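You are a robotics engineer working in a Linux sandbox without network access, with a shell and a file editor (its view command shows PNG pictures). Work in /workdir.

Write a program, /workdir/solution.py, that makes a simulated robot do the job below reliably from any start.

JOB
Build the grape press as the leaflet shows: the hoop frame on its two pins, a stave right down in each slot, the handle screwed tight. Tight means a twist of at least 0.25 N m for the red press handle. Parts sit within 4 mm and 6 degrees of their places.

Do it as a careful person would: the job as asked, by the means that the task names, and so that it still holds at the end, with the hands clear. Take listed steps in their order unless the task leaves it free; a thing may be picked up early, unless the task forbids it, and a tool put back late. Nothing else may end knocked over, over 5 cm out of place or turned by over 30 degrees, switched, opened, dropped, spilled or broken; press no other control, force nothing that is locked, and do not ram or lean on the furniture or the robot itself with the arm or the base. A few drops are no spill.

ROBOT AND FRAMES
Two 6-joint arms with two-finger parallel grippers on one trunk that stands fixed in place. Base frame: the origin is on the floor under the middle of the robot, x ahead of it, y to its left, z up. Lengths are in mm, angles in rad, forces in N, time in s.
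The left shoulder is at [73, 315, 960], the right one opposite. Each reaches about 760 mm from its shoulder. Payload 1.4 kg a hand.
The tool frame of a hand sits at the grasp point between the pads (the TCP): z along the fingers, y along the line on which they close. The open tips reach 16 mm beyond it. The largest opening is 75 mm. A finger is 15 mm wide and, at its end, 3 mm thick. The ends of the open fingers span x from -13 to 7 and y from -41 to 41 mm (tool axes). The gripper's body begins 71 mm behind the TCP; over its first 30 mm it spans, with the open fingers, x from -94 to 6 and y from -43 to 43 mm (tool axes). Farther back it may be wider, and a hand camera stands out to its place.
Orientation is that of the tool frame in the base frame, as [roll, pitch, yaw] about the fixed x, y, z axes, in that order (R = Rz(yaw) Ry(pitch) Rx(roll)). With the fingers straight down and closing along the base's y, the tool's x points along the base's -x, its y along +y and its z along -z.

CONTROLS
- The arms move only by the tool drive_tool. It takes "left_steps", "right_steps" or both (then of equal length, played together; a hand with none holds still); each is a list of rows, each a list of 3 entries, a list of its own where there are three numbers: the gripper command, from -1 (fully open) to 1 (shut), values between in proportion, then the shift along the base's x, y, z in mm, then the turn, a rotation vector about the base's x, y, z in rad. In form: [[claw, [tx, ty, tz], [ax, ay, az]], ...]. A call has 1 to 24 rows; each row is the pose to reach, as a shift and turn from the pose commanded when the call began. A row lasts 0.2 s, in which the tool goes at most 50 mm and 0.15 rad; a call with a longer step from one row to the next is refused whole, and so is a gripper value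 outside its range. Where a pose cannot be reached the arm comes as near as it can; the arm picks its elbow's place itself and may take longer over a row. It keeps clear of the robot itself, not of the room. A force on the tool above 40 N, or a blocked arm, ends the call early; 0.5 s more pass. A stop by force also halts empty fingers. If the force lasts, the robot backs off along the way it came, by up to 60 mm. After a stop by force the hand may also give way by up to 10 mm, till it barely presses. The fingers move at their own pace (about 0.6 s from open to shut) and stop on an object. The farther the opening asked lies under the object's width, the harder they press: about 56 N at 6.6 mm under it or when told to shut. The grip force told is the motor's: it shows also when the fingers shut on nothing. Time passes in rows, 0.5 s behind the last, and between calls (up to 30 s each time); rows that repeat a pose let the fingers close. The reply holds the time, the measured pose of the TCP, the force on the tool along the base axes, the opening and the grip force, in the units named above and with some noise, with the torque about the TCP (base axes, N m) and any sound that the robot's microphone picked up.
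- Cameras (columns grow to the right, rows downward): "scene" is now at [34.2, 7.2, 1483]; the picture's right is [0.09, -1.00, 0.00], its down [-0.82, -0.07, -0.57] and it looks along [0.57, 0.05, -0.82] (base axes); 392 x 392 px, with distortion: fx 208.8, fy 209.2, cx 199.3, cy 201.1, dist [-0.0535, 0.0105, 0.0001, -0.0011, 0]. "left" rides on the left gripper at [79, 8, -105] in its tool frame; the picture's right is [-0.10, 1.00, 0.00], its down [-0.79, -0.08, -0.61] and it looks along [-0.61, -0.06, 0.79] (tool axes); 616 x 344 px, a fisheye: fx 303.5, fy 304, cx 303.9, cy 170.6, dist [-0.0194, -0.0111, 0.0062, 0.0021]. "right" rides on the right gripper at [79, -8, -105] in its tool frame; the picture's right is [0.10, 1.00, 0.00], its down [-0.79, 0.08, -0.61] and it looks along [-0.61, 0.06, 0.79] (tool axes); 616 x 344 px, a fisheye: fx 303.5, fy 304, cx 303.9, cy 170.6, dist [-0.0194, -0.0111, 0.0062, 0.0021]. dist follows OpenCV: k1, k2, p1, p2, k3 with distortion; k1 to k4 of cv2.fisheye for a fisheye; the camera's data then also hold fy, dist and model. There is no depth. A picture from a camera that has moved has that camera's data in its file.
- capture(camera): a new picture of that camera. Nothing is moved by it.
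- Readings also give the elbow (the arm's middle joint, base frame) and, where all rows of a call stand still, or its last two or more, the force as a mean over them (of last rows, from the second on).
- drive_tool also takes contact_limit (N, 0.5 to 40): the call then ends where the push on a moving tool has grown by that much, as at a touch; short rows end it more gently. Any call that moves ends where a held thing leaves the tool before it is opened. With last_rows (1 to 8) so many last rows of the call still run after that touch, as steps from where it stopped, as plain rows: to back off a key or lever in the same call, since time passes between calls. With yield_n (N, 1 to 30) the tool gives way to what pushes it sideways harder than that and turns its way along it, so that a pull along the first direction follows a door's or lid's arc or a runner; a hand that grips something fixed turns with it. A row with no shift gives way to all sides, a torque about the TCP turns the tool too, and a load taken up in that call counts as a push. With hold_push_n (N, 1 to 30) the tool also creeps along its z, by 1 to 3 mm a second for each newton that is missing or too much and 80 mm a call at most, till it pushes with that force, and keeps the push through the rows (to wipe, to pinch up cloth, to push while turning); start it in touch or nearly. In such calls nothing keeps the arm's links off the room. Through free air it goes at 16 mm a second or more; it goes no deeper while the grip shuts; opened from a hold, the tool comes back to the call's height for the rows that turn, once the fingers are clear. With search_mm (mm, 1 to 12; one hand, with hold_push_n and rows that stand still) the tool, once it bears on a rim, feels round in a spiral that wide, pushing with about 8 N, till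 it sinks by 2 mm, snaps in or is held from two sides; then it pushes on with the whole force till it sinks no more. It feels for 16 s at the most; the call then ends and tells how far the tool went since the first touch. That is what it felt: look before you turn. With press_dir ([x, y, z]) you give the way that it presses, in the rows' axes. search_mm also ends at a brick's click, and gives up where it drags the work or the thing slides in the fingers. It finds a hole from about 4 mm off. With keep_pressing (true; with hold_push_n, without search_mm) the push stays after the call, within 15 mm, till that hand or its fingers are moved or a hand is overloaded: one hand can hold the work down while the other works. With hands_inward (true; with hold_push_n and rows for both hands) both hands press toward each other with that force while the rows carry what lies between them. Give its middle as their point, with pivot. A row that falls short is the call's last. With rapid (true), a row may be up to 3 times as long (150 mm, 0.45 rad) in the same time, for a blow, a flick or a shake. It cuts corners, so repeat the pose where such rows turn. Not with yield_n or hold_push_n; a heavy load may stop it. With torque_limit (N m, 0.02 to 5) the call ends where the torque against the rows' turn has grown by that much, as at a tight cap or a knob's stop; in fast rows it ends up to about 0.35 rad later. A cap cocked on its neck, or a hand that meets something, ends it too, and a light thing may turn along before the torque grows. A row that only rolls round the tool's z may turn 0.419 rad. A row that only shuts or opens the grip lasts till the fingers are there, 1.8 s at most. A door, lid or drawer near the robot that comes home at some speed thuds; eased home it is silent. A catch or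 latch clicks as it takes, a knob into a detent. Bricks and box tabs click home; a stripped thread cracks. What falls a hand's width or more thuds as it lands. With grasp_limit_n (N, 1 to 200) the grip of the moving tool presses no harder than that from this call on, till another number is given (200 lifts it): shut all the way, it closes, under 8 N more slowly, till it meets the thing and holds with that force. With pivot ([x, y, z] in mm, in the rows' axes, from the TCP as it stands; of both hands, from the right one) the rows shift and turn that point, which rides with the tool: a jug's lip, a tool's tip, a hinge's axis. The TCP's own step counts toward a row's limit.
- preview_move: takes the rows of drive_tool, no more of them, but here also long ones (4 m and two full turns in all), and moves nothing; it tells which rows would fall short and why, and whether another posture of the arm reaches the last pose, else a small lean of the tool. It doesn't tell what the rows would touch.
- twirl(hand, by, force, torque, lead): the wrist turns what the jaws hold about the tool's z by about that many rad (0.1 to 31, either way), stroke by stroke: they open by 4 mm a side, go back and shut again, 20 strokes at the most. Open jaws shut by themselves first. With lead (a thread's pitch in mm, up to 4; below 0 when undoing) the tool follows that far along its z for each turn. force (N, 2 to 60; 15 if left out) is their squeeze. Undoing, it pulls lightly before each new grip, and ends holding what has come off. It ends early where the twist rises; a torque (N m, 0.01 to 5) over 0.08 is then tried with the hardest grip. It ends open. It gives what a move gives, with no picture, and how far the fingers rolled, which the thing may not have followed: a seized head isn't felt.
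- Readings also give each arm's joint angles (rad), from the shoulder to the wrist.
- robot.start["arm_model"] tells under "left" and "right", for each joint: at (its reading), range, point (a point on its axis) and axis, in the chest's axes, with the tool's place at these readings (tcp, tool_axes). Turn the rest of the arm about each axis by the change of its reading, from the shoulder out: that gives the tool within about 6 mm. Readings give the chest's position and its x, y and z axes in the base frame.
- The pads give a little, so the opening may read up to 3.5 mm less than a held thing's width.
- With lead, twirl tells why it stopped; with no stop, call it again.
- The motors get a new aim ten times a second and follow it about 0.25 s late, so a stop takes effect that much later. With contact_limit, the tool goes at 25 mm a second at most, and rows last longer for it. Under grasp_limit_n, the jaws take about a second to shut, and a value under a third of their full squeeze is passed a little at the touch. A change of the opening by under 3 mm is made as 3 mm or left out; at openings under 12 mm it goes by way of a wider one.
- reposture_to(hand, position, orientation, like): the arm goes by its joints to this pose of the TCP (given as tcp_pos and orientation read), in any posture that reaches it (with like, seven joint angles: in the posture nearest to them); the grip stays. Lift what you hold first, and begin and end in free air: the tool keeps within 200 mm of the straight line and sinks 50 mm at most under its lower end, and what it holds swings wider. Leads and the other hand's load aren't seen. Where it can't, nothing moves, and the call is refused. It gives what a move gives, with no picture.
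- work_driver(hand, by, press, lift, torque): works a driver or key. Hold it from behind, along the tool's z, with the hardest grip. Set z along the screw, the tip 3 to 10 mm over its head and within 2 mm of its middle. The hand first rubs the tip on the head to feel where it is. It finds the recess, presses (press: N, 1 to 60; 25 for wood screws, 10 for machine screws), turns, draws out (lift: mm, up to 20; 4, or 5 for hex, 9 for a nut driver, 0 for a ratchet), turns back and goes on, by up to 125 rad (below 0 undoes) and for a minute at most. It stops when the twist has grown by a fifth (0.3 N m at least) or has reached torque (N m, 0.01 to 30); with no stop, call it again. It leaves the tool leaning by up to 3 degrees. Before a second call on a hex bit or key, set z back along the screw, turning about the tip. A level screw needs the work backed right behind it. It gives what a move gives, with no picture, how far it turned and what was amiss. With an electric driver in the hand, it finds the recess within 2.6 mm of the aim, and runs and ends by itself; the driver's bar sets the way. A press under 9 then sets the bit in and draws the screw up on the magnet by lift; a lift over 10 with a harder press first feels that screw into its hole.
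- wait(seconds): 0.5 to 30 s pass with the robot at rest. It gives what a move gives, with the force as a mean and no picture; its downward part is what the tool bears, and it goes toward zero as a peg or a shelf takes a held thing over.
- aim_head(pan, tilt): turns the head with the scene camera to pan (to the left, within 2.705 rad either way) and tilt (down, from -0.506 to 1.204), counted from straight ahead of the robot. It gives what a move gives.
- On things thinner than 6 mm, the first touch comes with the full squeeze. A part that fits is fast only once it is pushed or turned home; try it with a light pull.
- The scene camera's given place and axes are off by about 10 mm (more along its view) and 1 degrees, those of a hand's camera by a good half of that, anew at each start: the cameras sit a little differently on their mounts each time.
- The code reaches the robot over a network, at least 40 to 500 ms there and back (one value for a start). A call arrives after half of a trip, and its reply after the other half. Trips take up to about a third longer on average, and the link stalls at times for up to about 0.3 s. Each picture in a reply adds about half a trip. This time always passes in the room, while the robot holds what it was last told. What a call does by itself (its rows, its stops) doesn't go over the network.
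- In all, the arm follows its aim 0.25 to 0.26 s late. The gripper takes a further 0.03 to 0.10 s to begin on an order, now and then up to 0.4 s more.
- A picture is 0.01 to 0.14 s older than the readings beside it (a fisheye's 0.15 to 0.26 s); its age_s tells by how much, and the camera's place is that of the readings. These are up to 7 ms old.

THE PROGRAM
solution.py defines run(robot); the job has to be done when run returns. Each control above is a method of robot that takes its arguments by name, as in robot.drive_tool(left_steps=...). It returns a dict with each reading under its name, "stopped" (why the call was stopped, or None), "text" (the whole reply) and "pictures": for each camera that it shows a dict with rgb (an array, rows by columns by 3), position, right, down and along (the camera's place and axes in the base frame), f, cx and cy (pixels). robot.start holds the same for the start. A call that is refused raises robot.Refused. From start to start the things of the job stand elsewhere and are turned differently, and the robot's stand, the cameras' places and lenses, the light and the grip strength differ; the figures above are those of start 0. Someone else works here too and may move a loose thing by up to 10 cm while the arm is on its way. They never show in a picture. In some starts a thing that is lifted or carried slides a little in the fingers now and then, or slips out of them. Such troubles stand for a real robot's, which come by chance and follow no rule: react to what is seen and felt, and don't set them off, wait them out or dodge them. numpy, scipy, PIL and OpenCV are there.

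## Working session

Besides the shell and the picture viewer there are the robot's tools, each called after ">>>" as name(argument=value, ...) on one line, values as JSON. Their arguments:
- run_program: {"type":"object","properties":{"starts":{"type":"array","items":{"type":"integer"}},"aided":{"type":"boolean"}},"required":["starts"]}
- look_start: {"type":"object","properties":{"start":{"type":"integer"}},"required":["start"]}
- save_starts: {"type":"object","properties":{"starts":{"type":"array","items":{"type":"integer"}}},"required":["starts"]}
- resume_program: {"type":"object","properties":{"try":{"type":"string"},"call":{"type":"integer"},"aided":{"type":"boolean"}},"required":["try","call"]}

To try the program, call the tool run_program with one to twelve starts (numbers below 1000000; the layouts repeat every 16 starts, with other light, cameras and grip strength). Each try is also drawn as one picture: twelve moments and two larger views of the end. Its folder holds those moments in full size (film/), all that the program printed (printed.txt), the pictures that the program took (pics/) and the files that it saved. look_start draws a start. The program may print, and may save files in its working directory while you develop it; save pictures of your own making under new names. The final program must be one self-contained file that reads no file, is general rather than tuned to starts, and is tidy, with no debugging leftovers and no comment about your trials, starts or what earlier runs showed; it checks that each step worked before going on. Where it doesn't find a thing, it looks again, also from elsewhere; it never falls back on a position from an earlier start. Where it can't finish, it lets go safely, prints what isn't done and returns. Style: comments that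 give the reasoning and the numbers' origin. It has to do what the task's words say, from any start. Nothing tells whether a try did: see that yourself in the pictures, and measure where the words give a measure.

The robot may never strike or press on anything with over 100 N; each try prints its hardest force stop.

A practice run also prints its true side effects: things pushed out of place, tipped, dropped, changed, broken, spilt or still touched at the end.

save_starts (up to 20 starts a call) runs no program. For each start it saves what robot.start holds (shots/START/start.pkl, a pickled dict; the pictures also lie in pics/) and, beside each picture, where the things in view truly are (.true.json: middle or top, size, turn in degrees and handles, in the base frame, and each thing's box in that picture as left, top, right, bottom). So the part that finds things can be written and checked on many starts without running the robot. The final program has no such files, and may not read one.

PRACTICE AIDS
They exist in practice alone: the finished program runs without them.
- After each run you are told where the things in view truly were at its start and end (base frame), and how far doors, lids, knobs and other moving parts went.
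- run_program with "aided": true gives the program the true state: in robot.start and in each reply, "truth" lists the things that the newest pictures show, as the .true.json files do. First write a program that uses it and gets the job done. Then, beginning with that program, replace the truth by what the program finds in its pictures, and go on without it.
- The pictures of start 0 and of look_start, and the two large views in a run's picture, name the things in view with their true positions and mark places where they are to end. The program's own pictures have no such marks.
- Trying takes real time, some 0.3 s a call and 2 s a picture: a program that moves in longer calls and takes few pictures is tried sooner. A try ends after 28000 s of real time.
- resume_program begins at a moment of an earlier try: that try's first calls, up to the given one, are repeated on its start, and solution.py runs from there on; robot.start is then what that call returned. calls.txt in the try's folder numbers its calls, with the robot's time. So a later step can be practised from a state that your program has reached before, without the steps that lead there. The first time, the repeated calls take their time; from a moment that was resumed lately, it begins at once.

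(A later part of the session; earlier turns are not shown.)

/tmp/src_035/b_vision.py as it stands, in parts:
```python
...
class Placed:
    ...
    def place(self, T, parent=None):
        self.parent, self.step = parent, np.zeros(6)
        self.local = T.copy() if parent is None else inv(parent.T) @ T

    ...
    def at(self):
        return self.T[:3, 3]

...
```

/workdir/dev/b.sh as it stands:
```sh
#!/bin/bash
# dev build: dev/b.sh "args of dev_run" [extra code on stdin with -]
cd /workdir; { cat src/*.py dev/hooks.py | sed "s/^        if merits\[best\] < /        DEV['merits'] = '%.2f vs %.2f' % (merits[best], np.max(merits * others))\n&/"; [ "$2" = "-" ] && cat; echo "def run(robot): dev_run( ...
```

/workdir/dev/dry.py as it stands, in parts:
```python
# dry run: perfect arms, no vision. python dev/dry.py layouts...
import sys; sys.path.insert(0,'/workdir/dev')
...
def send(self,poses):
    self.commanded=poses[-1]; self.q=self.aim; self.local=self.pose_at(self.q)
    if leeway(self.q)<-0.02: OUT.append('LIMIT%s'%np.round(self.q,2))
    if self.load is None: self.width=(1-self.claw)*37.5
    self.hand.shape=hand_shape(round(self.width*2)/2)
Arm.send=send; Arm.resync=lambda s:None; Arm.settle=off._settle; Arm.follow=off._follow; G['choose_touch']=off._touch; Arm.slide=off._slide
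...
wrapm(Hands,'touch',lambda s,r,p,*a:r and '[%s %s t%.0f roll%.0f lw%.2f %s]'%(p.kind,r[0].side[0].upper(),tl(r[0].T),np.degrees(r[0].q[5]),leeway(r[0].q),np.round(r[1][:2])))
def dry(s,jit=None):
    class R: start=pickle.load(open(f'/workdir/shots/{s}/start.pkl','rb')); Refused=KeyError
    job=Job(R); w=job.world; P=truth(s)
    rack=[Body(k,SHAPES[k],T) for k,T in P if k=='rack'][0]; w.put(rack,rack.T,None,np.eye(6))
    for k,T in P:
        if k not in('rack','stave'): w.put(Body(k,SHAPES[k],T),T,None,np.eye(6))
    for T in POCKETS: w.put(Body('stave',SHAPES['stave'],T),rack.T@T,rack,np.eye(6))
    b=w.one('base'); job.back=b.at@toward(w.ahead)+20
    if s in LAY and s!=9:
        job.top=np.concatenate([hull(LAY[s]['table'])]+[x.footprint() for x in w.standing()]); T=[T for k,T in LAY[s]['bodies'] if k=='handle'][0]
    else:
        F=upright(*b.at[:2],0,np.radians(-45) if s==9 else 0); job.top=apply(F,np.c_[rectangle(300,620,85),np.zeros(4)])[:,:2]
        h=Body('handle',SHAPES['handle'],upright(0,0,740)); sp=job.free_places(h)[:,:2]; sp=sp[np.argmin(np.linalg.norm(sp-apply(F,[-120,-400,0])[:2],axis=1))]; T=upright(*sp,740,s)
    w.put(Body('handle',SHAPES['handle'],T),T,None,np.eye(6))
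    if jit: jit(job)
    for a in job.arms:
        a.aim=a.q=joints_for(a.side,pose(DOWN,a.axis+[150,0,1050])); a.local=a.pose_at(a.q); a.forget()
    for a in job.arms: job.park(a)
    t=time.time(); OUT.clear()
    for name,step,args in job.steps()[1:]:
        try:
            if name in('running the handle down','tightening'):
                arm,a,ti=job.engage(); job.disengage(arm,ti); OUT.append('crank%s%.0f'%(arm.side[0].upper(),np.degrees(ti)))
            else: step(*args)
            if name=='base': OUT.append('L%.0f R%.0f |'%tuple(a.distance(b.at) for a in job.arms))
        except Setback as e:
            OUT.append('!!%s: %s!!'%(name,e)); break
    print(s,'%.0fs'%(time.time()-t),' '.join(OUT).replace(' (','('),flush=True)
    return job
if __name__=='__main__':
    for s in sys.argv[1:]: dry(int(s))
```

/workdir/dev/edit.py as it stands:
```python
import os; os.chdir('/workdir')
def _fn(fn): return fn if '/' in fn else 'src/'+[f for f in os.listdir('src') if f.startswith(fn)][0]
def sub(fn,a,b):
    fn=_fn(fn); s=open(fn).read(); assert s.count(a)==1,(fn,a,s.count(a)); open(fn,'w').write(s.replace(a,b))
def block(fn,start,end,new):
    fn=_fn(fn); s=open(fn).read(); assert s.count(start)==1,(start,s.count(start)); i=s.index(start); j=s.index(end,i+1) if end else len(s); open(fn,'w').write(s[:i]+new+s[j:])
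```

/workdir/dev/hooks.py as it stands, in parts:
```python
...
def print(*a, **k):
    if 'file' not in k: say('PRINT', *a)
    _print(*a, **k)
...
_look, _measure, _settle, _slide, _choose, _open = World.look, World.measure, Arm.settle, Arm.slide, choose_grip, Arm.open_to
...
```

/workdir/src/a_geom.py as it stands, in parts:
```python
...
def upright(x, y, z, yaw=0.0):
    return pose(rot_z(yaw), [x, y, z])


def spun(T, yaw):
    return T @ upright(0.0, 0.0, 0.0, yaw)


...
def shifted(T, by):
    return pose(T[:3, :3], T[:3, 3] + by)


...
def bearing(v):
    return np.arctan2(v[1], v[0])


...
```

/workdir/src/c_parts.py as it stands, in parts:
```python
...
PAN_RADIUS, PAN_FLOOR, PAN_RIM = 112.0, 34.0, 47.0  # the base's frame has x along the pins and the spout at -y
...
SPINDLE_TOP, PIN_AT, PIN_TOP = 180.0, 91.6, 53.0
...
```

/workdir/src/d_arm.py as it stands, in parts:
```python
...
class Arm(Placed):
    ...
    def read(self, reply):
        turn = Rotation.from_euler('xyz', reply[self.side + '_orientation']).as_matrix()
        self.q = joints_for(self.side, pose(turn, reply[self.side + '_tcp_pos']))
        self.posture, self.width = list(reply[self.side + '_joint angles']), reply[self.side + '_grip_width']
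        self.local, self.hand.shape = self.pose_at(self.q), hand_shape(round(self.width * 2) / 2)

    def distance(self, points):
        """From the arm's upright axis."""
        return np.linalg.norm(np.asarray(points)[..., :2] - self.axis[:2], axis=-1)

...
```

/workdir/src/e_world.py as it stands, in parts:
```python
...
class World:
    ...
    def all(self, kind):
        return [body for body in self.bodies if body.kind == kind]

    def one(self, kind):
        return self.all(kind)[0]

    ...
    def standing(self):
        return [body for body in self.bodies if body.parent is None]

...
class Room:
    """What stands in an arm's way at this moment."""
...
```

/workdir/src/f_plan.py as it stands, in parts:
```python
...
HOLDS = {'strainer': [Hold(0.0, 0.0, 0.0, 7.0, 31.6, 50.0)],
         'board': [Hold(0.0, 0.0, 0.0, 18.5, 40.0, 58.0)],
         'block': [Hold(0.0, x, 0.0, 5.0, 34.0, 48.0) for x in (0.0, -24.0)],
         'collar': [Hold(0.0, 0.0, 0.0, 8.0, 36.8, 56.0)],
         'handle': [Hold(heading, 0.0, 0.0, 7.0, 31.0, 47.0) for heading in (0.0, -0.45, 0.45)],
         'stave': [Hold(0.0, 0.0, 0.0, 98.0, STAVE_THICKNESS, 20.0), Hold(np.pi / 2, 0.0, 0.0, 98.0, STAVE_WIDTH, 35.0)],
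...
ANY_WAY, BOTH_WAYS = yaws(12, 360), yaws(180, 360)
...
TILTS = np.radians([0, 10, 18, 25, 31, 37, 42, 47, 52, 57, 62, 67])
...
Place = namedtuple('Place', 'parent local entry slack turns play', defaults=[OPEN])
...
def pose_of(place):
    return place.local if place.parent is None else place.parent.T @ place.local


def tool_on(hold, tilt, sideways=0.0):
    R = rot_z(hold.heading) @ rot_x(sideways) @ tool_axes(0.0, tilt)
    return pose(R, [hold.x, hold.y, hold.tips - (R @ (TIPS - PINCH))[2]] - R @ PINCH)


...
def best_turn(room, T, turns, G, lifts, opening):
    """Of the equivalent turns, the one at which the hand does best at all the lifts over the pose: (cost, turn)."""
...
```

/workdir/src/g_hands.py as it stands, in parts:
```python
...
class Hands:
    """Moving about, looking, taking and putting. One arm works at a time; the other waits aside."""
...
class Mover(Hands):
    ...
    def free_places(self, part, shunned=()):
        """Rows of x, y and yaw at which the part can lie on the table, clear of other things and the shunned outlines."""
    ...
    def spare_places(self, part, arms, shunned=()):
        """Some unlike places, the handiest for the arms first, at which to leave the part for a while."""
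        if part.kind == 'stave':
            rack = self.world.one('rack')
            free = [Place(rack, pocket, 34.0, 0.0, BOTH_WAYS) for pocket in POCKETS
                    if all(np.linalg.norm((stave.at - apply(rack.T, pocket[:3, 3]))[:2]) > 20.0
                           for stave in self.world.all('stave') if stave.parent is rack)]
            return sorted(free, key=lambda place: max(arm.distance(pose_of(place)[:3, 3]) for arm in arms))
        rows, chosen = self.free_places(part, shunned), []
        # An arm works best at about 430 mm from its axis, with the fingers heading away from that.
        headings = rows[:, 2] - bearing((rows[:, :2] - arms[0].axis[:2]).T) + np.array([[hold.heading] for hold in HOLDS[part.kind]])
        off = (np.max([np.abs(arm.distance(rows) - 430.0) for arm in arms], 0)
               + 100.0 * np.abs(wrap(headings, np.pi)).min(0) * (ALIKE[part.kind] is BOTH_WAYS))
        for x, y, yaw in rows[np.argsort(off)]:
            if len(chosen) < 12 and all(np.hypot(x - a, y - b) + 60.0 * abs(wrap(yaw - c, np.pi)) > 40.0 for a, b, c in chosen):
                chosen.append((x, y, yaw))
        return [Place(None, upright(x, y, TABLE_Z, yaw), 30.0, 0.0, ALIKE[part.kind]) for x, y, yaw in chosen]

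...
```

```bash
cd /workdir; cat > /tmp/d1.py <<'E'
import sys; sys.path.insert(0,'/workdir/dev')
import dry; from dry import *
job=dry(1); w=job.world
for b in w.standing(): print(b.kind, b.at.round(), round(np.degrees(b.yaw)), [round(float(a.distance(b.at))) for a in job.arms])
fr=w.one('frame'); place=Place(job.base, upright(0.0, 0.0, PAN_FLOOR), SPINDLE_TOP + 11.0 - PAN_FLOOR, 0.0, BOTH_WAYS, 5.5)
for a in job.arms: print(a.side, 'take', off._choose(w,[a],fr,None) is not None)
print('top',job.top.round().tolist()[:12], job.back, w.ahead)
sp=job.spare_places(fr,job.arms); print(len(sp), [(p.local[:2,3].round().tolist(), round(np.degrees(bearing(p.local[:3,0])))) for p in sp])
for a in job.arms:
    room=Room(w,a,ignore=[fr,*w.arms])
    for hold in HOLDS['frame']:
        r=[]
        for tilt in TILTS[:-2]:
            G=tool_on(hold,tilt); c,t=best_turn(room,pose_of(place),place.turns,G,(0,place.entry/2,place.entry),hold.opening)
            c2,t=best_turn(room,fr.T,place.turns,G,(0,25,55),hold.opening)
            r.append(('P' if c<np.inf else '.')+('T' if c2<np.inf else '.'))
        print(a.side, round(np.degrees(hold.heading)), round(hold.x),round(hold.y), ' '.join(r))
E
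python /tmp/d1.py
```

```text
1 12s [base L t9 roll89 lw0.49 [-120.   36.]] [base L t9 roll76 lw0.72 [-60.  24.]] L534 R660 | [strainer R t57 roll101 lw0.18 [-32. -38.]] stR52/0.41(0.36) boR52/0.46(0.31) blR18/0.57>T(0.43) blL47/1.26(0.27) blL31/0.35(0.61) [block R t31 roll3 lw0.43 [-60. -45.]] [block R t25 roll-4 lw0.84 [-75.   0.]] blL47/0.70(0.27) !!frame: no grip gets a frame to its place!!
rack [501. 387. 740.] -86 [450, 816]
base [564. 126. 740.] -86 [534, 660]
collar [ 569. -322.  740.] -170 [804, 509]
frame [694. 389. 740.] -69 [640, 936]
handle [ 505. -339.  740.] 82 [779, 446]
left take True
right take False
top [[1143.0, 760.0], [592.0, 760.0], [508.0, 758.0], [456.0, 756.0], [440.0, 745.0], [438.0, 713.0], [437.0, 145.0], [437.0, -227.0], [437.0, -432.0], [437.0, -493.0], [442.0, -546.0], [451.0, -549.0]] 695.5137844064096 0.101
12 [([520.0, -75.0], 120), ([520.0, -105.0], 80), ([550.0, -90.0], 20), ([520.0, -120.0], 120), ([550.0, -90.0], 160), ([565.0, -105.0], 80), ([520.0, -150.0], 80), ([565.0, -90.0], 120), ([535.0, -135.0], 100), ([550.0, -135.0], 20), ([535.0, -105.0], 40), ([580.0, -90.0], 0)]
left -60 59 34 .. .. .. .. .. .. P. P. P. P.
left 120 59 34 .. .. .. .. .. .. .. .. .. ..
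left -30 34 59 .. .. .. .. .. .. .. .. .. ..
left 150 34 59 .. .. .. .. .. .. .. .. .. ..
left 30 -34 59 .. .. .. .. .. .. .. .. .. ..
left 210 -34 59 .. .. .. .. .. .. .. .. .. ..
left 60 -59 34 .. .. .. .. .. .. .. .. .T .T
left 240 -59 34 .. .. .. .. .. .. P. P. P. P.
right -60 59 34 .. .. .. .. .. .. .. .. .. ..
right 120 59 34 .. .. .. .. .. .. .. .. .. ..
right -30 34 59 .. .. .. .. .. .. .. .. .. ..
right 150 34 59 .. .. .. .. .. .. .. .. .. ..
right 30 -34 59 .. .. .. .. .. .. .. .. .. ..
right 210 -34 59 .. .. .. .. .. .. .. .. .. ..
right 60 -59 34 .. .. .. .. .. .. .. .. .. ..
right 240 -59 34 .. .. .. .. .. .. .. .. .. ..
```

```bash
cd /workdir; cat > /tmp/d1.py <<'E'
import sys; sys.path.insert(0,'/workdir/dev')
import dry; from dry import *
job=dry(1); w=job.world
fr=w.one('frame'); place=Place(job.base, upright(0.0, 0.0, PAN_FLOOR), SPINDLE_TOP + 11.0 - PAN_FLOOR, 0.0, BOTH_WAYS, 5.5)
L=job.arms[0]
sp=job.spare_places(fr,[L,L])
for p in sp:
    print(p.local[:2,3].round().tolist(), round(np.degrees(bearing(p.local[:3,0]))), round(float(L.distance(p.local[:3,3]))), off._choose(w,[L],fr,place,where=pose_of(p)) is not None, off._choose(w,[L],fr,p) is not None)
print(len(job.free_places(fr)))
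E
python /tmp/d1.py; cat src/c_parts.py | sed -n 1,197p | grep -n "frame\|FRAME" 
```

```text
1 12s [base L t9 roll89 lw0.49 [-120.   36.]] [base L t9 roll76 lw0.72 [-60.  24.]] L534 R660 | [strainer R t57 roll101 lw0.18 [-32. -38.]] stR52/0.41(0.36) boR52/0.46(0.31) blR18/0.57>T(0.43) blL47/1.26(0.27) blL31/0.35(0.61) [block R t31 roll3 lw0.43 [-60. -45.]] [block R t25 roll-4 lw0.84 [-75.   0.]] blL47/0.70(0.27) !!frame: no grip gets a frame to its place!!
[535.0, 630.0] 60 578 True False
[550.0, 615.0] 0 583 False True
[535.0, 615.0] 140 570 False True
[535.0, 645.0] 100 587 True False
[655.0, 315.0] 120 595 True False
[640.0, 390.0] 120 587 False False
[640.0, 390.0] 60 587 False False
[655.0, 405.0] 40 604 False False
[655.0, 345.0] 60 597 False False
[640.0, 420.0] 80 592 False False
[640.0, 420.0] 140 592 False False
[550.0, 645.0] 160 599 False True
2106
7:PAN_RADIUS, PAN_FLOOR, PAN_RIM = 112.0, 34.0, 47.0  # the base's frame has x along the pins and the spout at -y
10:FRAME_INNER, FRAME_OUTER, FRAME_TOP, SLOT_AT = 60.0, 76.0, 84.0, 68.0  # a twelve-sided ring, a slot in each side
13:POCKETS = [upright(42.0 * (i - 2.5), 52.0 * (j - 0.5), 5.0) for j in range(2) for i in range(6)]  # in the rack's frame
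15:WEIGHTS = {'strainer': 1.0, 'board': 1.3, 'block': 0.4, 'frame': 4.0, 'stave': 0.2, 'collar': 1.4, 'handle': 1.2}
60:def frame_shape():
64:        side = turned([[r, r * half * s] for r, s in ((FRAME_INNER, -1), (FRAME_OUTER, -1), (FRAME_OUTER, 1), (FRAME_INNER, 1))], angle)
66:        for low, high in ((0.0, 17.5), (66.0, FRAME_TOP)):
73:            post = turned(rectangle(1.7, 6.0, FRAME_OUTER + 1.7), angle)
152:SHAPES = {'base': base_shape(), 'frame': frame_shape(), 'block': block_shape(), 'collar': collar_shape(),
155:          # Most edges of the base, the frame and the handle fit at any yaw. These features tell the right one.
156:          'base features': with_spout(Shape('red', turns=yaws(4, 360))), 'frame features': with_lugs(Shape('iron', turns=yaws(5, 180))),
159:# A finger in the tool frame: at each z, its thickness and the x of its back edge. Its front is at x = 7.
```

```bash
cd /workdir; python - <<'E'
s=open('dev/dry.py').read()
s=s.replace("    if self.load is None: self.width=(1-self.claw)*37.5\n","    if self.load is None and not (self.claw==1 and self.width==4): self.width=(1-self.claw)*37.5\n")
s=s.replace("def dry(s,jit=None):","""_lo=Hands.lift_off
RNG=[None]
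def lo(self,arm,part,gone,td):
    _lo(self,arm,part,gone,td)
    if RNG[0] is not None:
        r=RNG[0]; part.place(spun(shifted(part.T,np.r_[r.uniform(-14,14,2),0]),r.uniform(-.2,.2)))
Hands.lift_off=lo
def dry(s,jit=None):""")
s=s.replace("    for s in sys.argv[1:]: dry(int(s))","    for s in sys.argv[1:]:\n        RNG[0]=np.random.default_rng(int(s)) if int(s)>15 else None; dry(int(s)%16)")
open('dev/dry.py','w').write(s)
exec(open('/workdir/dev/edit.py').read())
sub('g',"if len(chosen) < 12 and all(","if len(chosen) < 30 and all(")
E
(python dev/dry.py 1 17 33 49 16 18 19 20 21 22 23 > /tmp/dryA.txt 2>&1 &) ; python dev/dry.py 24 25 26 27 28 29 30 31 43 41 > /tmp/dryB.txt 2>&1; sleep 20; cat /tmp/dryA.txt /tmp/dryB.txt | sed -E 's/st[LR][0-9]+\/[0-9.]+\([0-9.]+\) (st[LR][0-9]+\/[0-9.]+\([0-9.]+\) )+/S.. /' | cut -c1-520
```

```text
1 17s [base L t9 roll89 lw0.49 [-120.   36.]] L514 R645 | [strainer R t57 roll101 lw0.18 [-32. -38.]] stR52/0.41(0.54) boR52/0.46(0.50) blL31/0.48(0.19) blR10/0.40>T(0.42) blL25/0.68(0.55) [block R t31 roll3 lw0.43 [-60. -45.]] [block R t25 roll-4 lw0.84 [-75.   0.]] blL42/0.53(0.36) frL52/0.33>T(0.96) frL42/0.52(0.97) S.. coR52/0.97(0.53) haR47/0.75(0.23) crankL40 crankL40
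1 17s [base L t9 roll89 lw0.49 [-120.   36.]] L526 R646 | [strainer R t57 roll101 lw0.18 [-32. -38.]] stR52/0.47(0.52) boR52/0.46(0.48) blR10/0.40>T(0.42) blL42/0.49(0.36) blL31/0.35(0.66) [block R t31 roll3 lw0.43 [-60. -45.]] blR18/0.08>T(0.54) blL42/1.19(0.36) frL52/0.33>T(0.97) frR57/0.87(0.39) S.. coR52/0.97(0.52) haR47/0.73(0.22) crankL40 crankL40
1 16s [base L t9 roll89 lw0.49 [-120.   36.]] L512 R645 | [strainer R t57 roll101 lw0.18 [-32. -38.]] stR52/0.48(0.54) boR52/0.46(0.50) blL31/0.35(0.38) blR10/0.40>T(0.42) blL25/0.68(0.50) [block R t31 roll3 lw0.43 [-60. -45.]] [block R t25 roll4 lw0.81 [-62. -42.]] blR10/0.54>T(0.42) blL37/1.06(0.50) frL52/0.33>T(0.96) frL42/0.52(0.92) S.. coR52/0.97(0.54) haR47/0.75(0.21) crankL40 crankL40
1 22s [base L t9 roll89 lw0.49 [-120.   36.]] L509 R644 | [strainer R t57 roll101 lw0.18 [-32. -38.]] [strainer R t42 roll-0 lw0.40 [-73. -17.]] stR37/0.28>T(1.08) stR47/0.92(0.30) boR52/0.46(0.51) blR31/0.81>T(0.84) blL47/1.16(0.30) blL31/0.35(0.78) [block R t31 roll3 lw0.43 [-60. -45.]] blR10/0.15>T(0.42) blL37/1.06(0.24) frL52/0.33>T(0.96) frL42/0.52(0.98) S.. coR47/1.06(0.30) haR47/0.75(0.24) crankL40 crankL40
0 10s blL10/0.60>T(0.90) [base L t13 roll26 lw0.51 [-156.    0.]] L488 R557 | stR47/0.40(1.04) [board R t42 roll-0 lw0.35 [-75.   6.]] boR37/0.46(0.67) blR42/0.82(0.58) blR42/0.98(0.48) blL37/0.90(0.36) frL25/0.55>T(0.96) frL42/0.92(0.70) S.. coR31/1.08(0.45) haL37/0.46(0.37) crankL40 crankL40
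2 8s blL10/0.93>T(0.91) [base L t9 roll-21 lw0.56 [-60. -24.]] L463 R501 | stR25/0.89(0.65) boR25/1.02(0.60) blR25/0.94(0.51) blL18/0.57(0.49) blL31/1.02(0.42) frL52/0.13(0.86) S.. coR25/0.80(0.65) haR25/0.77(0.25) crankL40 crankL40
3 11s [base L t10 roll30 lw0.65 [-96.   0.]] L482 R553 | stR31/0.49(0.49) boR37/0.45(0.70) blR37/0.75(0.44) [block R t52 roll-86 lw0.40 [-74. -12.]] blR42/0.38(0.50) [block R t31 roll3 lw0.47 [-67. -33.]] blR37/0.15(0.44) frL31/0.30>T(0.34) frL42/0.07(1.02) S.. coR31/1.16(0.48) haR31/0.96(0.29) crankL40 crankL40
4 7s [base L t0 roll35 lw0.71 [-96. -12.]] L388 R513 | stR31/0.50(0.82) boR25/0.42(0.55) blL18/0.80(0.47) blL18/0.36(0.66) blR25/1.03(0.48) frL52/0.27(0.86) S.. coR25/0.91(0.60) haR25/0.57(0.32) crankL40 crankL40
5 8s coR10/0.80>T(0.90) [base R t10 roll53 lw0.53 [-120.    0.]] L497 R487 | stR25/0.48(0.69) boR47/0.38(1.16) blR25/0.60(0.59) blR31/0.49(0.46) blL31/0.46(0.62) frL52/0.47(0.29) S.. coR18/0.98(0.44) haR18/1.01(0.22) crankR40 crankR40
8 10s [base L t10 roll27 lw0.66 [-96.  24.]] L487 R561 | stR37/1.06(0.68) boR37/0.87(0.64) blL31/0.89(0.40) blR42/0.94(0.57) blR42/0.83(0.39) frL18/0.50>T(0.76) frL47/1.02(0.67) S.. coR37/0.94(0.68) haR37/0.97(0.29) crankL40 crankL40
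9 7s L802 R376 | stR18/0.87(0.69) boR18/0.41(0.64) blR10/0.42(0.41) blR10/0.91(0.48) blR10/0.53(0.41) frR52/1.13(0.85) S.. coR10/0.92(0.49) haR10/0.91(0.38) crankR40 crankR40
10 8s [base L t0 roll30 lw0.46 [-84.  24.]] L483 R496 | stR25/0.41(0.66) boR47/0.50(1.20) blR25/0.81(0.54) blR31/0.64(0.48) blR25/0.60(0.54) frL18/0.48>T(0.91) frL42/0.98(1.02) S.. coR25/1.07(0.66) haR25/0.88(0.28) crankL40 crankL40
11 19s [base R t13 roll31 lw0.63 [-96.  48.]] L572 R504 | stR37/0.52(1.04) [board R t62 roll-98 lw0.32 [-43.  25.]] boR47/0.41(1.24) blR25/0.40(0.43) blR25/0.56(0.43) blR25/0.41(0.43) frL47/0.32>T(0.74) frL42/0.85(0.53) S.. coR31/0.51(0.84) haR25/0.96(0.27) crankR40 crankR40
12 10s blR10/0.90>T(0.94) [base R t0 roll26 lw0.53 [-72.  24.]] L475 R459 | stR18/0.79(0.54) boR37/0.58(1.06) blR25/0.86(0.45) blR18/1.02(0.48) [block R t42 roll3 lw0.30 [-56. -50.]] [block R t31 roll4 lw0.67 [-42. -62.]] blR18/0.07(0.34) frL25/0.75>T(0.21) frL42/0.76(0.89) S.. coR37/0.42(1.10) haR18/0.95(0.30) crankR40 crankR40
13 6s [base L t9 roll-32 lw0.58 [-96. -24.]] L452 R493 | stR25/0.53(0.67) boR25/0.68(0.63) blR25/0.79(0.47) blR25/0.74(0.47) blL25/0.37(0.48) frL52/0.06(0.97) S.. coR25/0.56(0.67) haR25/0.80(0.32) crankL40 crankL40
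14 6s L466 R510 | stR25/0.98(0.62) boR25/1.03(0.57) blR31/0.64(0.55) blL18/0.53(0.46) blR31/0.62(0.55) frL52/0.64(0.95) S.. coR25/0.64(0.61) haR25/0.60(0.31) crankL40 crankL40
15 8s [base L t0 roll-29 lw0.48 [-96. -36.]] L457 R512 | stR37/0.58(1.02) boR37/0.53(0.98) blR31/1.18(0.55) blL18/0.46(0.49) blR31/1.18(0.55) frL37/0.66>T(0.59) frR42/0.39(0.78) S.. coR25/0.76(0.61) haR25/0.80(0.30) crankL40 crankL40
11 17s [base R t13 roll31 lw0.63 [-96.  48.]] L575 R499 | stR37/0.52(1.04) [board R t62 roll-98 lw0.32 [-43.  25.]] boR52/0.44(1.10) blR25/0.40(0.46) blR25/0.56(0.43) blR25/0.41(0.46) frL47/0.32>T(0.74) frL42/0.85(0.53) S.. coR31/0.51(0.85) haR25/0.96(0.29) crankR40 crankR40
9 7s L802 R376 | stR18/0.87(0.69) boR18/0.41(0.64) blR10/0.42(0.41) blR10/0.91(0.48) blR10/0.53(0.41) frR52/1.13(0.85) S.. coR10/0.92(0.49) haR10/0.91(0.38) crankR40 crankR40
```

```bash
cd /workdir; dev/b.sh "last=1"
```

```text
(no output)
```

>>> run_program(starts=[80,81,83,84,85,89,90,91])

```text
start 80: the program ran to its end; ended at 174 s after 75 calls; force stops 0; side effects: none; picture: runs/036_start80/film.png
truly, at the start (base frame, mm): grape press base middle [635.0, 61.0, 830.0], turned -88.0 degrees; steel strainer middle [707.0, -171.0, 751.0], turned -100.0 degrees; round pressing board middle [751.0, -352.0, 755.0], turned 110.0 degrees; pressing block middle [510.0, -376.0, 749.0], turned 18.0 degrees; pressing block middle [412.0, 48.0, 749.0], turned -118.0 degrees; pressing block middle [496.0, -135.0, 749.0], turned 86.0 degrees; brass thrust collar middle [557.0, -173.0, 751.0], turned 102.0 degrees; slotted hoop frame middle [629.0, 327.0, 782.0], turned -104.0 degrees; oak stave middle [435.0, 449.0, 802.0], turned -93.0 degrees; oak stave middle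 [432.0, 407.0, 802.0], turned -93.0 degrees; oak stave middle [430.0, 365.0, 802.0], turned -93.0 degrees; oak stave middle [428.0, 323.0, 802.0], turned -93.0 degrees; oak stave middle [425.0, 281.0, 802.0], turned -93.0 degrees; oak stave middle [423.0, 239.0, 802.0], turned -93.0 degrees; oak stave middle [487.0, 446.0, 802.0], turned -93.0 degrees; oak stave middle [484.0, 404.0, 802.0], turned -93.0 degrees
truly, at the end (base frame, mm): grape press base middle [486.0, 62.0, 830.0], turned -92.0 degrees; steel strainer middle [707.0, -171.0, 751.0], turned -100.0 degrees; round pressing board middle [751.0, -352.0, 755.0], turned 110.0 degrees; pressing block middle [510.0, -376.0, 749.0], turned 18.0 degrees; pressing block middle [432.0, 522.0, 749.0], turned 19.0 degrees; pressing block middle [496.0, -135.0, 749.0], turned 86.0 degrees; brass thrust collar middle [557.0, -173.0, 751.0], turned 102.0 degrees; slotted hoop frame middle [629.0, 327.0, 782.0], turned -104.0 degrees; oak stave middle [435.0, 449.0, 802.0], turned -93.0 degrees; oak stave middle [432.0, 407.0, 802.0], turned -93.0 degrees; oak stave middle [430.0, 365.0, 802.0], turned -93.0 degrees; oak stave middle [428.0, 323.0, 802.0], turned -93.0 degrees; oak stave middle [425.0, 281.0, 802.0], turned -93.0 degrees; oak stave middle [423.0, 239.0, 802.0], turned -93.0 degrees; oak stave middle [487.0, 446.0, 802.0], turned -93.0 degrees; oak stave middle [484.0, 404.0, 802.0], turned -93.0 degrees

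start 81: the program ran to its end; ended at 105 s after 36 calls; force stops 0; side effects: none; picture: runs/036_start81/film.png
truly, at the start (base frame, mm): grape press base middle [658.0, 88.0, 830.0], turned -86.0 degrees; steel strainer middle [754.0, -110.0, 751.0], turned -83.0 degrees; round pressing board middle [732.0, -276.0, 755.0], turned -52.0 degrees; pressing block middle [621.0, -101.0, 749.0], turned -72.0 degrees; pressing block middle [521.0, -101.0, 749.0], turned -100.0 degrees; pressing block middle [456.0, -93.0, 749.0], turned 81.0 degrees; brass thrust collar middle [569.0, -322.0, 751.0], turned -170.0 degrees; slotted hoop frame middle [694.0, 389.0, 782.0], turned -69.0 degrees; oak stave middle [468.0, 490.0, 802.0], turned -86.0 degrees; oak stave middle [471.0, 448.0, 802.0], turned -86.0 degrees; oak stave middle [474.0, 406.0, 802.0], turned -86.0 degrees; oak stave middle [477.0, 364.0, 802.0], turned -86.0 degrees; oak stave middle [480.0, 322.0, 802.0], turned -86.0 degrees; oak stave middle [483.0, 280.0, 802.0], turned -86.0 degrees; oak stave middle [519.0, 493.0, 802.0], turned -86.0 degrees; oak stave middle [523.0, 452.0, 802.0], turned -86.0 degrees
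truly, at the end (base frame, mm): grape press base middle [532.0, 113.0, 830.0], turned -89.0 degrees; steel strainer middle [754.0, -110.0, 751.0], turned -83.0 degrees; round pressing board middle [732.0, -276.0, 755.0], turned -52.0 degrees; pressing block middle [621.0, -101.0, 749.0], turned -72.0 degrees; pressing block middle [521.0, -101.0, 749.0], turned -100.0 degrees; pressing block middle [456.0, -93.0, 749.0], turned 81.0 degrees; brass thrust collar middle [569.0, -322.0, 751.0], turned -170.0 degrees; slotted hoop frame middle [694.0, 389.0, 782.0], turned -69.0 degrees; oak stave middle [483.0, 280.0, 802.0], turned -86.0 degrees; oak stave middle [535.0, 284.0, 802.0], turned -86.0 degrees; red press handle middle [492.0, -340.0, 753.0], turned 82.0 degrees; stave holder middle [501.0, 387.0, 755.0], turned -86.0 degrees

start 83: the program ran to its end; ended at 102 s after 35 calls; force stops 0; side effects: none; picture: runs/036_start83/film.png
truly, at the start (base frame, mm): grape press base middle [573.0, 50.0, 830.0], turned -92.0 degrees; steel strainer middle [632.0, -168.0, 751.0], turned -90.0 degrees; round pressing board middle [674.0, -317.0, 755.0], turned -89.0 degrees; pressing block middle [736.0, -188.0, 749.0], turned -96.0 degrees; pressing block middle [544.0, -409.0, 749.0], turned -111.0 degrees; pressing block middle [455.0, -247.0, 749.0], turned -3.0 degrees; brass thrust collar middle [522.0, -111.0, 751.0], turned -147.0 degrees; slotted hoop frame middle [664.0, 348.0, 782.0], turned -75.0 degrees; oak stave middle [413.0, 473.0, 802.0], turned -85.0 degrees; oak stave middle [417.0, 431.0, 802.0], turned -85.0 degrees; oak stave middle [420.0, 390.0, 802.0], turned -85.0 degrees; oak stave middle [424.0, 348.0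, 802.0], turned -85.0 degrees; oak stave middle [427.0, 306.0, 802.0], turned -85.0 degrees; oak stave middle [431.0, 264.0, 802.0], turned -85.0 degrees; oak stave middle [465.0, 478.0, 802.0], turned -85.0 degrees; oak stave middle [469.0, 436.0, 802.0], turned -85.0 degrees
truly, at the end (base frame, mm): grape press base middle [474.0, 116.0, 830.0], turned -91.0 degrees; steel strainer middle [632.0, -168.0, 751.0], turned -90.0 degrees; round pressing board middle [674.0, -317.0, 755.0], turned -89.0 degrees; pressing block middle [736.0, -188.0, 749.0], turned -96.0 degrees; pressing block middle [544.0, -409.0, 749.0], turned -111.0 degrees; pressing block middle [455.0, -247.0, 749.0], turned -3.0 degrees; brass thrust collar middle [522.0, -111.0, 751.0], turned -147.0 degrees; slotted hoop frame middle [664.0, 348.0, 782.0], turned -75.0 degrees; oak stave middle [414.0, 487.0, 802.0], turned -88.0 degrees; oak stave middle [415.0, 445.0, 802.0], turned -88.0 degrees; oak stave middle [417.0, 404.0, 802.0], turned -88.0 degrees; oak stave middle [418.0, 362.0, 802.0], turned -88.0 degrees; oak stave middle [420.0, 320.0, 802.0], turned -88.0 degrees; oak stave middle [421.0, 277.0, 802.0], turned -87.0 degrees; oak stave middle [466.0, 489.0, 802.0], turned -88.0 degrees; oak stave middle [467.0, 447.0, 802.0], turned -88.0 degrees

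start 84: the program ran to its end; ended at 132 s after 48 calls; force stops 0; side effects: none; picture: runs/036_start84/film.png
truly, at the start (base frame, mm): grape press base middle [486.0, 107.0, 830.0], turned -86.0 degrees; steel strainer middle [620.0, -127.0, 751.0], turned -91.0 degrees; round pressing board middle [624.0, -309.0, 755.0], turned -78.0 degrees; pressing block middle [452.0, -318.0, 749.0], turned -40.0 degrees; pressing block middle [426.0, -90.0, 749.0], turned -104.0 degrees; pressing block middle [343.0, -77.0, 749.0], turned -91.0 degrees; brass thrust collar middle [427.0, -196.0, 751.0], turned 65.0 degrees; slotted hoop frame middle [503.0, 393.0, 782.0], turned -92.0 degrees; oak stave middle [321.0, 510.0, 802.0], turned -90.0 degrees; oak stave middle [321.0, 468.0, 802.0], turned -90.0 degrees; oak stave middle [321.0, 426.0, 802.0], turned -90.0 degrees; oak stave middle [321.0, 384.0, 802.0], turned -90.0 degrees; oak stave middle [321.0, 342.0, 802.0], turned -90.0 degrees; oak stave middle [321.0, 300.0, 802.0], turned -90.0 degrees; oak stave middle [373.0, 510.0, 802.0], turned -90.0 degrees; oak stave middle [373.0, 468.0, 802.0], turned -90.0 degrees
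truly, at the end (base frame, mm): grape press base middle [403.0, 88.0, 830.0], turned -84.0 degrees; steel strainer middle [620.0, -127.0, 751.0], turned -91.0 degrees; round pressing board middle [624.0, -309.0, 755.0], turned -78.0 degrees; pressing block middle [452.0, -318.0, 749.0], turned -40.0 degrees; pressing block middle [426.0, -90.0, 749.0], turned -104.0 degrees; pressing block middle [343.0, -77.0, 749.0], turned -91.0 degrees; brass thrust collar middle [427.0, -196.0, 751.0], turned 65.0 degrees; slotted hoop frame middle [503.0, 393.0, 782.0], turned -92.0 degrees; oak stave middle [321.0, 468.0, 802.0], turned -90.0 degrees; oak stave middle [321.0, 426.0, 802.0], turned -90.0 degrees; oak stave middle [321.0, 384.0, 802.0], turned -90.0 degrees; oak stave middle [321.0, 342.0, 802.0], turned -90.0 degrees; oak stave middle [321.0, 300.0, 802.0], turned -90.0 degrees; oak stave middle [373.0, 468.0, 802.0], turned -90.0 degrees; oak stave middle [373.0, 426.0, 802.0], turned -90.0 degrees; oak stave middle [373.0, 384.0, 802.0], turned -90.0 degrees

start 85: the program ran to its end; ended at 128 s after 56 calls; force stops 0; side effects: none; picture: runs/036_start85/film.png
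truly, at the start (base frame, mm): grape press base middle [570.0, 1.0, 830.0], turned -180.0 degrees; steel strainer middle [619.0, -247.0, 751.0], turned 168.0 degrees; round pressing board middle [706.0, -440.0, 755.0], turned 52.0 degrees; pressing block middle [517.0, -194.0, 749.0], turned -92.0 degrees; pressing block middle [452.0, -208.0, 749.0], turned -85.0 degrees; pressing block middle [367.0, -199.0, 749.0], turned -76.0 degrees; brass thrust collar middle [408.0, -81.0, 751.0], turned 113.0 degrees; slotted hoop frame middle [604.0, 275.0, 782.0], turned -79.0 degrees; oak stave middle [417.0, 380.0, 802.0], turned -91.0 degrees; oak stave middle [417.0, 338.0, 802.0], turned -91.0 degrees; oak stave middle [417.0, 296.0, 802.0], turned -91.0 degrees; oak stave middle [416.0, 254.0, 802.0], turned -91.0 degrees; oak stave middle [416.0, 212.0, 802.0], turned -91.0 degrees; oak stave middle [415.0, 170.0, 802.0], turned -91.0 degrees; oak stave middle [469.0, 380.0, 802.0], turned -91.0 degrees; oak stave middle [469.0, 338.0, 802.0], turned -91.0 degrees
truly, at the end (base frame, mm): grape press base middle [440.0, 0.0, 830.0], turned 178.0 degrees; steel strainer middle [619.0, -247.0, 751.0], turned 168.0 degrees; round pressing board middle [706.0, -440.0, 755.0], turned 52.0 degrees; pressing block middle [517.0, -194.0, 749.0], turned -92.0 degrees; pressing block middle [452.0, -208.0, 749.0], turned -85.0 degrees; pressing block middle [367.0, -199.0, 749.0], turned -76.0 degrees; brass thrust collar middle [396.0, -542.0, 751.0], turned 40.0 degrees; slotted hoop frame middle [604.0, 275.0, 782.0], turned -79.0 degrees; oak stave middle [417.0, 380.0, 802.0], turned -91.0 degrees; oak stave middle [417.0, 338.0, 802.0], turned -91.0 degrees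; oak stave middle [417.0, 296.0, 802.0], turned -91.0 degrees; oak stave middle [416.0, 254.0, 802.0], turned -91.0 degrees; oak stave middle [416.0, 212.0, 802.0], turned -91.0 degrees; oak stave middle [415.0, 170.0, 802.0], turned -91.0 degrees; oak stave middle [469.0, 380.0, 802.0], turned -91.0 degrees; oak stave middle [469.0, 338.0, 802.0], turned -91.0 degrees

start 89: the program ran to its end; ended at 105 s after 30 calls; force stops 0; side effects: none; picture: runs/036_start89/film.png
truly, at the start (base frame, mm): grape press base middle [410.0, -409.0, 830.0], turned -135.0 degrees; steel strainer middle [376.0, -653.0, 751.0], turned 42.0 degrees; round pressing board middle [282.0, -785.0, 755.0], turned 148.0 degrees; pressing block middle [253.0, -551.0, 749.0], turned 120.0 degrees; pressing block middle [122.0, -516.0, 749.0], turned 8.0 degrees; pressing block middle [253.0, -324.0, 749.0], turned -141.0 degrees; brass thrust collar middle [183.0, -636.0, 751.0], turned -36.0 degrees; slotted hoop frame middle [642.0, -267.0, 782.0], turned -152.0 degrees; oak stave middle [588.0, -17.0, 802.0], turned -132.0 degrees; oak stave middle [560.0, -48.0, 802.0], turned -132.0 degrees; oak stave middle [532.0, -80.0, 802.0], turned -132.0 degrees; oak stave middle [504.0, -111.0, 802.0], turned -132.0 degrees; oak stave middle [476.0, -142.0, 802.0], turned -132.0 degrees; oak stave middle [448.0, -173.0, 802.0], turned -132.0 degrees; oak stave middle [627.0, -52.0, 802.0], turned -132.0 degrees; oak stave middle [599.0, -83.0, 802.0], turned -132.0 degrees
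truly, at the end (base frame, mm): grape press base middle [410.0, -409.0, 830.0], turned -135.0 degrees; steel strainer middle [376.0, -653.0, 751.0], turned 42.0 degrees; round pressing board middle [282.0, -785.0, 755.0], turned 148.0 degrees; pressing block middle [253.0, -551.0, 749.0], turned 120.0 degrees; pressing block middle [122.0, -516.0, 749.0], turned 8.0 degrees; pressing block middle [253.0, -324.0, 749.0], turned -141.0 degrees; brass thrust collar middle [183.0, -636.0, 751.0], turned -36.0 degrees; slotted hoop frame middle [642.0, -267.0, 782.0], turned -152.0 degrees; oak stave middle [588.0, -17.0, 802.0], turned -132.0 degrees; oak stave middle [560.0, -48.0, 802.0], turned -132.0 degrees; oak stave middle [532.0, -80.0, 802.0], turned -132.0 degrees; oak stave middle [504.0, -111.0, 802.0], turned -132.0 degrees; oak stave middle [476.0, -142.0, 802.0], turned -132.0 degrees; oak stave middle [448.0, -173.0, 802.0], turned -132.0 degrees; oak stave middle [627.0, -52.0, 802.0], turned -132.0 degrees; oak stave middle [599.0, -83.0, 802.0], turned -132.0 degrees

start 90: the program ran to its end; ended at 88 s after 32 calls; force stops 0; side effects: none; picture: runs/036_start90/film.png
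truly, at the start (base frame, mm): grape press base middle [527.0, -7.0, 830.0], turned -96.0 degrees; steel strainer middle [620.0, -208.0, 751.0], turned -97.0 degrees; round pressing board middle [702.0, -409.0, 755.0], turned -30.0 degrees; pressing block middle [499.0, -209.0, 749.0], turned -93.0 degrees; pressing block middle [434.0, -223.0, 749.0], turned -90.0 degrees; pressing block middle [350.0, -171.0, 749.0], turned 88.0 degrees; brass thrust collar middle [543.0, -335.0, 751.0], turned -169.0 degrees; slotted hoop frame middle [606.0, 295.0, 782.0], turned -95.0 degrees; oak stave middle [408.0, 384.0, 802.0], turned -90.0 degrees; oak stave middle [408.0, 342.0, 802.0], turned -90.0 degrees; oak stave middle [407.0, 300.0, 802.0], turned -90.0 degrees; oak stave middle [407.0, 258.0, 802.0], turned -90.0 degrees; oak stave middle [407.0, 216.0, 802.0], turned -90.0 degrees; oak stave middle [407.0, 174.0, 802.0], turned -90.0 degrees; oak stave middle [460.0, 384.0, 802.0], turned -90.0 degrees; oak stave middle [460.0, 342.0, 802.0], turned -90.0 degrees
truly, at the end (base frame, mm): grape press base middle [435.0, -10.0, 830.0], turned -94.0 degrees; steel strainer middle [620.0, -208.0, 751.0], turned -97.0 degrees; round pressing board middle [702.0, -409.0, 755.0], turned -30.0 degrees; pressing block middle [499.0, -209.0, 749.0], turned -93.0 degrees; pressing block middle [434.0, -223.0, 749.0], turned -90.0 degrees; pressing block middle [350.0, -171.0, 749.0], turned 88.0 degrees; brass thrust collar middle [543.0, -335.0, 751.0], turned -169.0 degrees; slotted hoop frame middle [606.0, 295.0, 782.0], turned -95.0 degrees; oak stave middle [408.0, 384.0, 802.0], turned -90.0 degrees; oak stave middle [408.0, 342.0, 802.0], turned -90.0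 degrees; oak stave middle [407.0, 300.0, 802.0], turned -90.0 degrees; oak stave middle [407.0, 258.0, 802.0], turned -90.0 degrees; oak stave middle [407.0, 216.0, 802.0], turned -90.0 degrees; oak stave middle [407.0, 174.0, 802.0], turned -90.0 degrees; oak stave middle [460.0, 384.0, 802.0], turned -90.0 degrees; oak stave middle [460.0, 342.0, 802.0], turned -90.0 degrees

start 91: the program ran to its end; ended at 91 s after 32 calls; force stops 0; side effects: none; picture: runs/036_start91/film.png
truly, at the start (base frame, mm): grape press base middle [586.0, -104.0, 830.0], turned -98.0 degrees; steel strainer middle [670.0, -305.0, 751.0], turned -90.0 degrees; round pressing board middle [757.0, -455.0, 755.0], turned 54.0 degrees; pressing block middle [554.0, -309.0, 749.0], turned -83.0 degrees; pressing block middle [498.0, -295.0, 749.0], turned -90.0 degrees; pressing block middle [420.0, -299.0, 749.0], turned 100.0 degrees; brass thrust collar middle [622.0, -464.0, 751.0], turned -73.0 degrees; slotted hoop frame middle [655.0, 157.0, 782.0], turned -95.0 degrees; oak stave middle [461.0, 312.0, 802.0], turned -93.0 degrees; oak stave middle [458.0, 270.0, 802.0], turned -93.0 degrees; oak stave middle [456.0, 228.0, 802.0], turned -93.0 degrees; oak stave middle [454.0, 186.0, 802.0], turned -93.0 degrees; oak stave middle [452.0, 144.0, 802.0], turned -93.0 degrees; oak stave middle [450.0, 102.0, 802.0], turned -93.0 degrees; oak stave middle [512.0, 309.0, 802.0], turned -93.0 degrees; oak stave middle [510.0, 267.0, 802.0], turned -93.0 degrees
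truly, at the end (base frame, mm): grape press base middle [492.0, -68.0, 830.0], turned -104.0 degrees; steel strainer middle [670.0, -305.0, 751.0], turned -90.0 degrees; round pressing board middle [757.0, -455.0, 755.0], turned 54.0 degrees; pressing block middle [554.0, -309.0, 749.0], turned -83.0 degrees; pressing block middle [498.0, -295.0, 749.0], turned -90.0 degrees; pressing block middle [420.0, -299.0, 749.0], turned 100.0 degrees; brass thrust collar middle [622.0, -464.0, 751.0], turned -73.0 degrees; slotted hoop frame middle [655.0, 157.0, 782.0], turned -95.0 degrees; oak stave middle [461.0, 312.0, 802.0], turned -93.0 degrees; oak stave middle [458.0, 270.0, 802.0], turned -93.0 degrees; oak stave middle [456.0, 228.0, 802.0], turned -93.0 degrees; oak stave middle [454.0, 186.0, 802.0], turned -93.0 degrees; oak stave middle [452.0, 144.0, 802.0], turned -93.0 degrees; oak stave middle [450.0, 102.0, 802.0], turned -93.0 degrees; oak stave middle [512.0, 309.0, 802.0], turned -93.0 degrees; oak stave middle [510.0, 267.0, 802.0], turned -93.0 degrees
```

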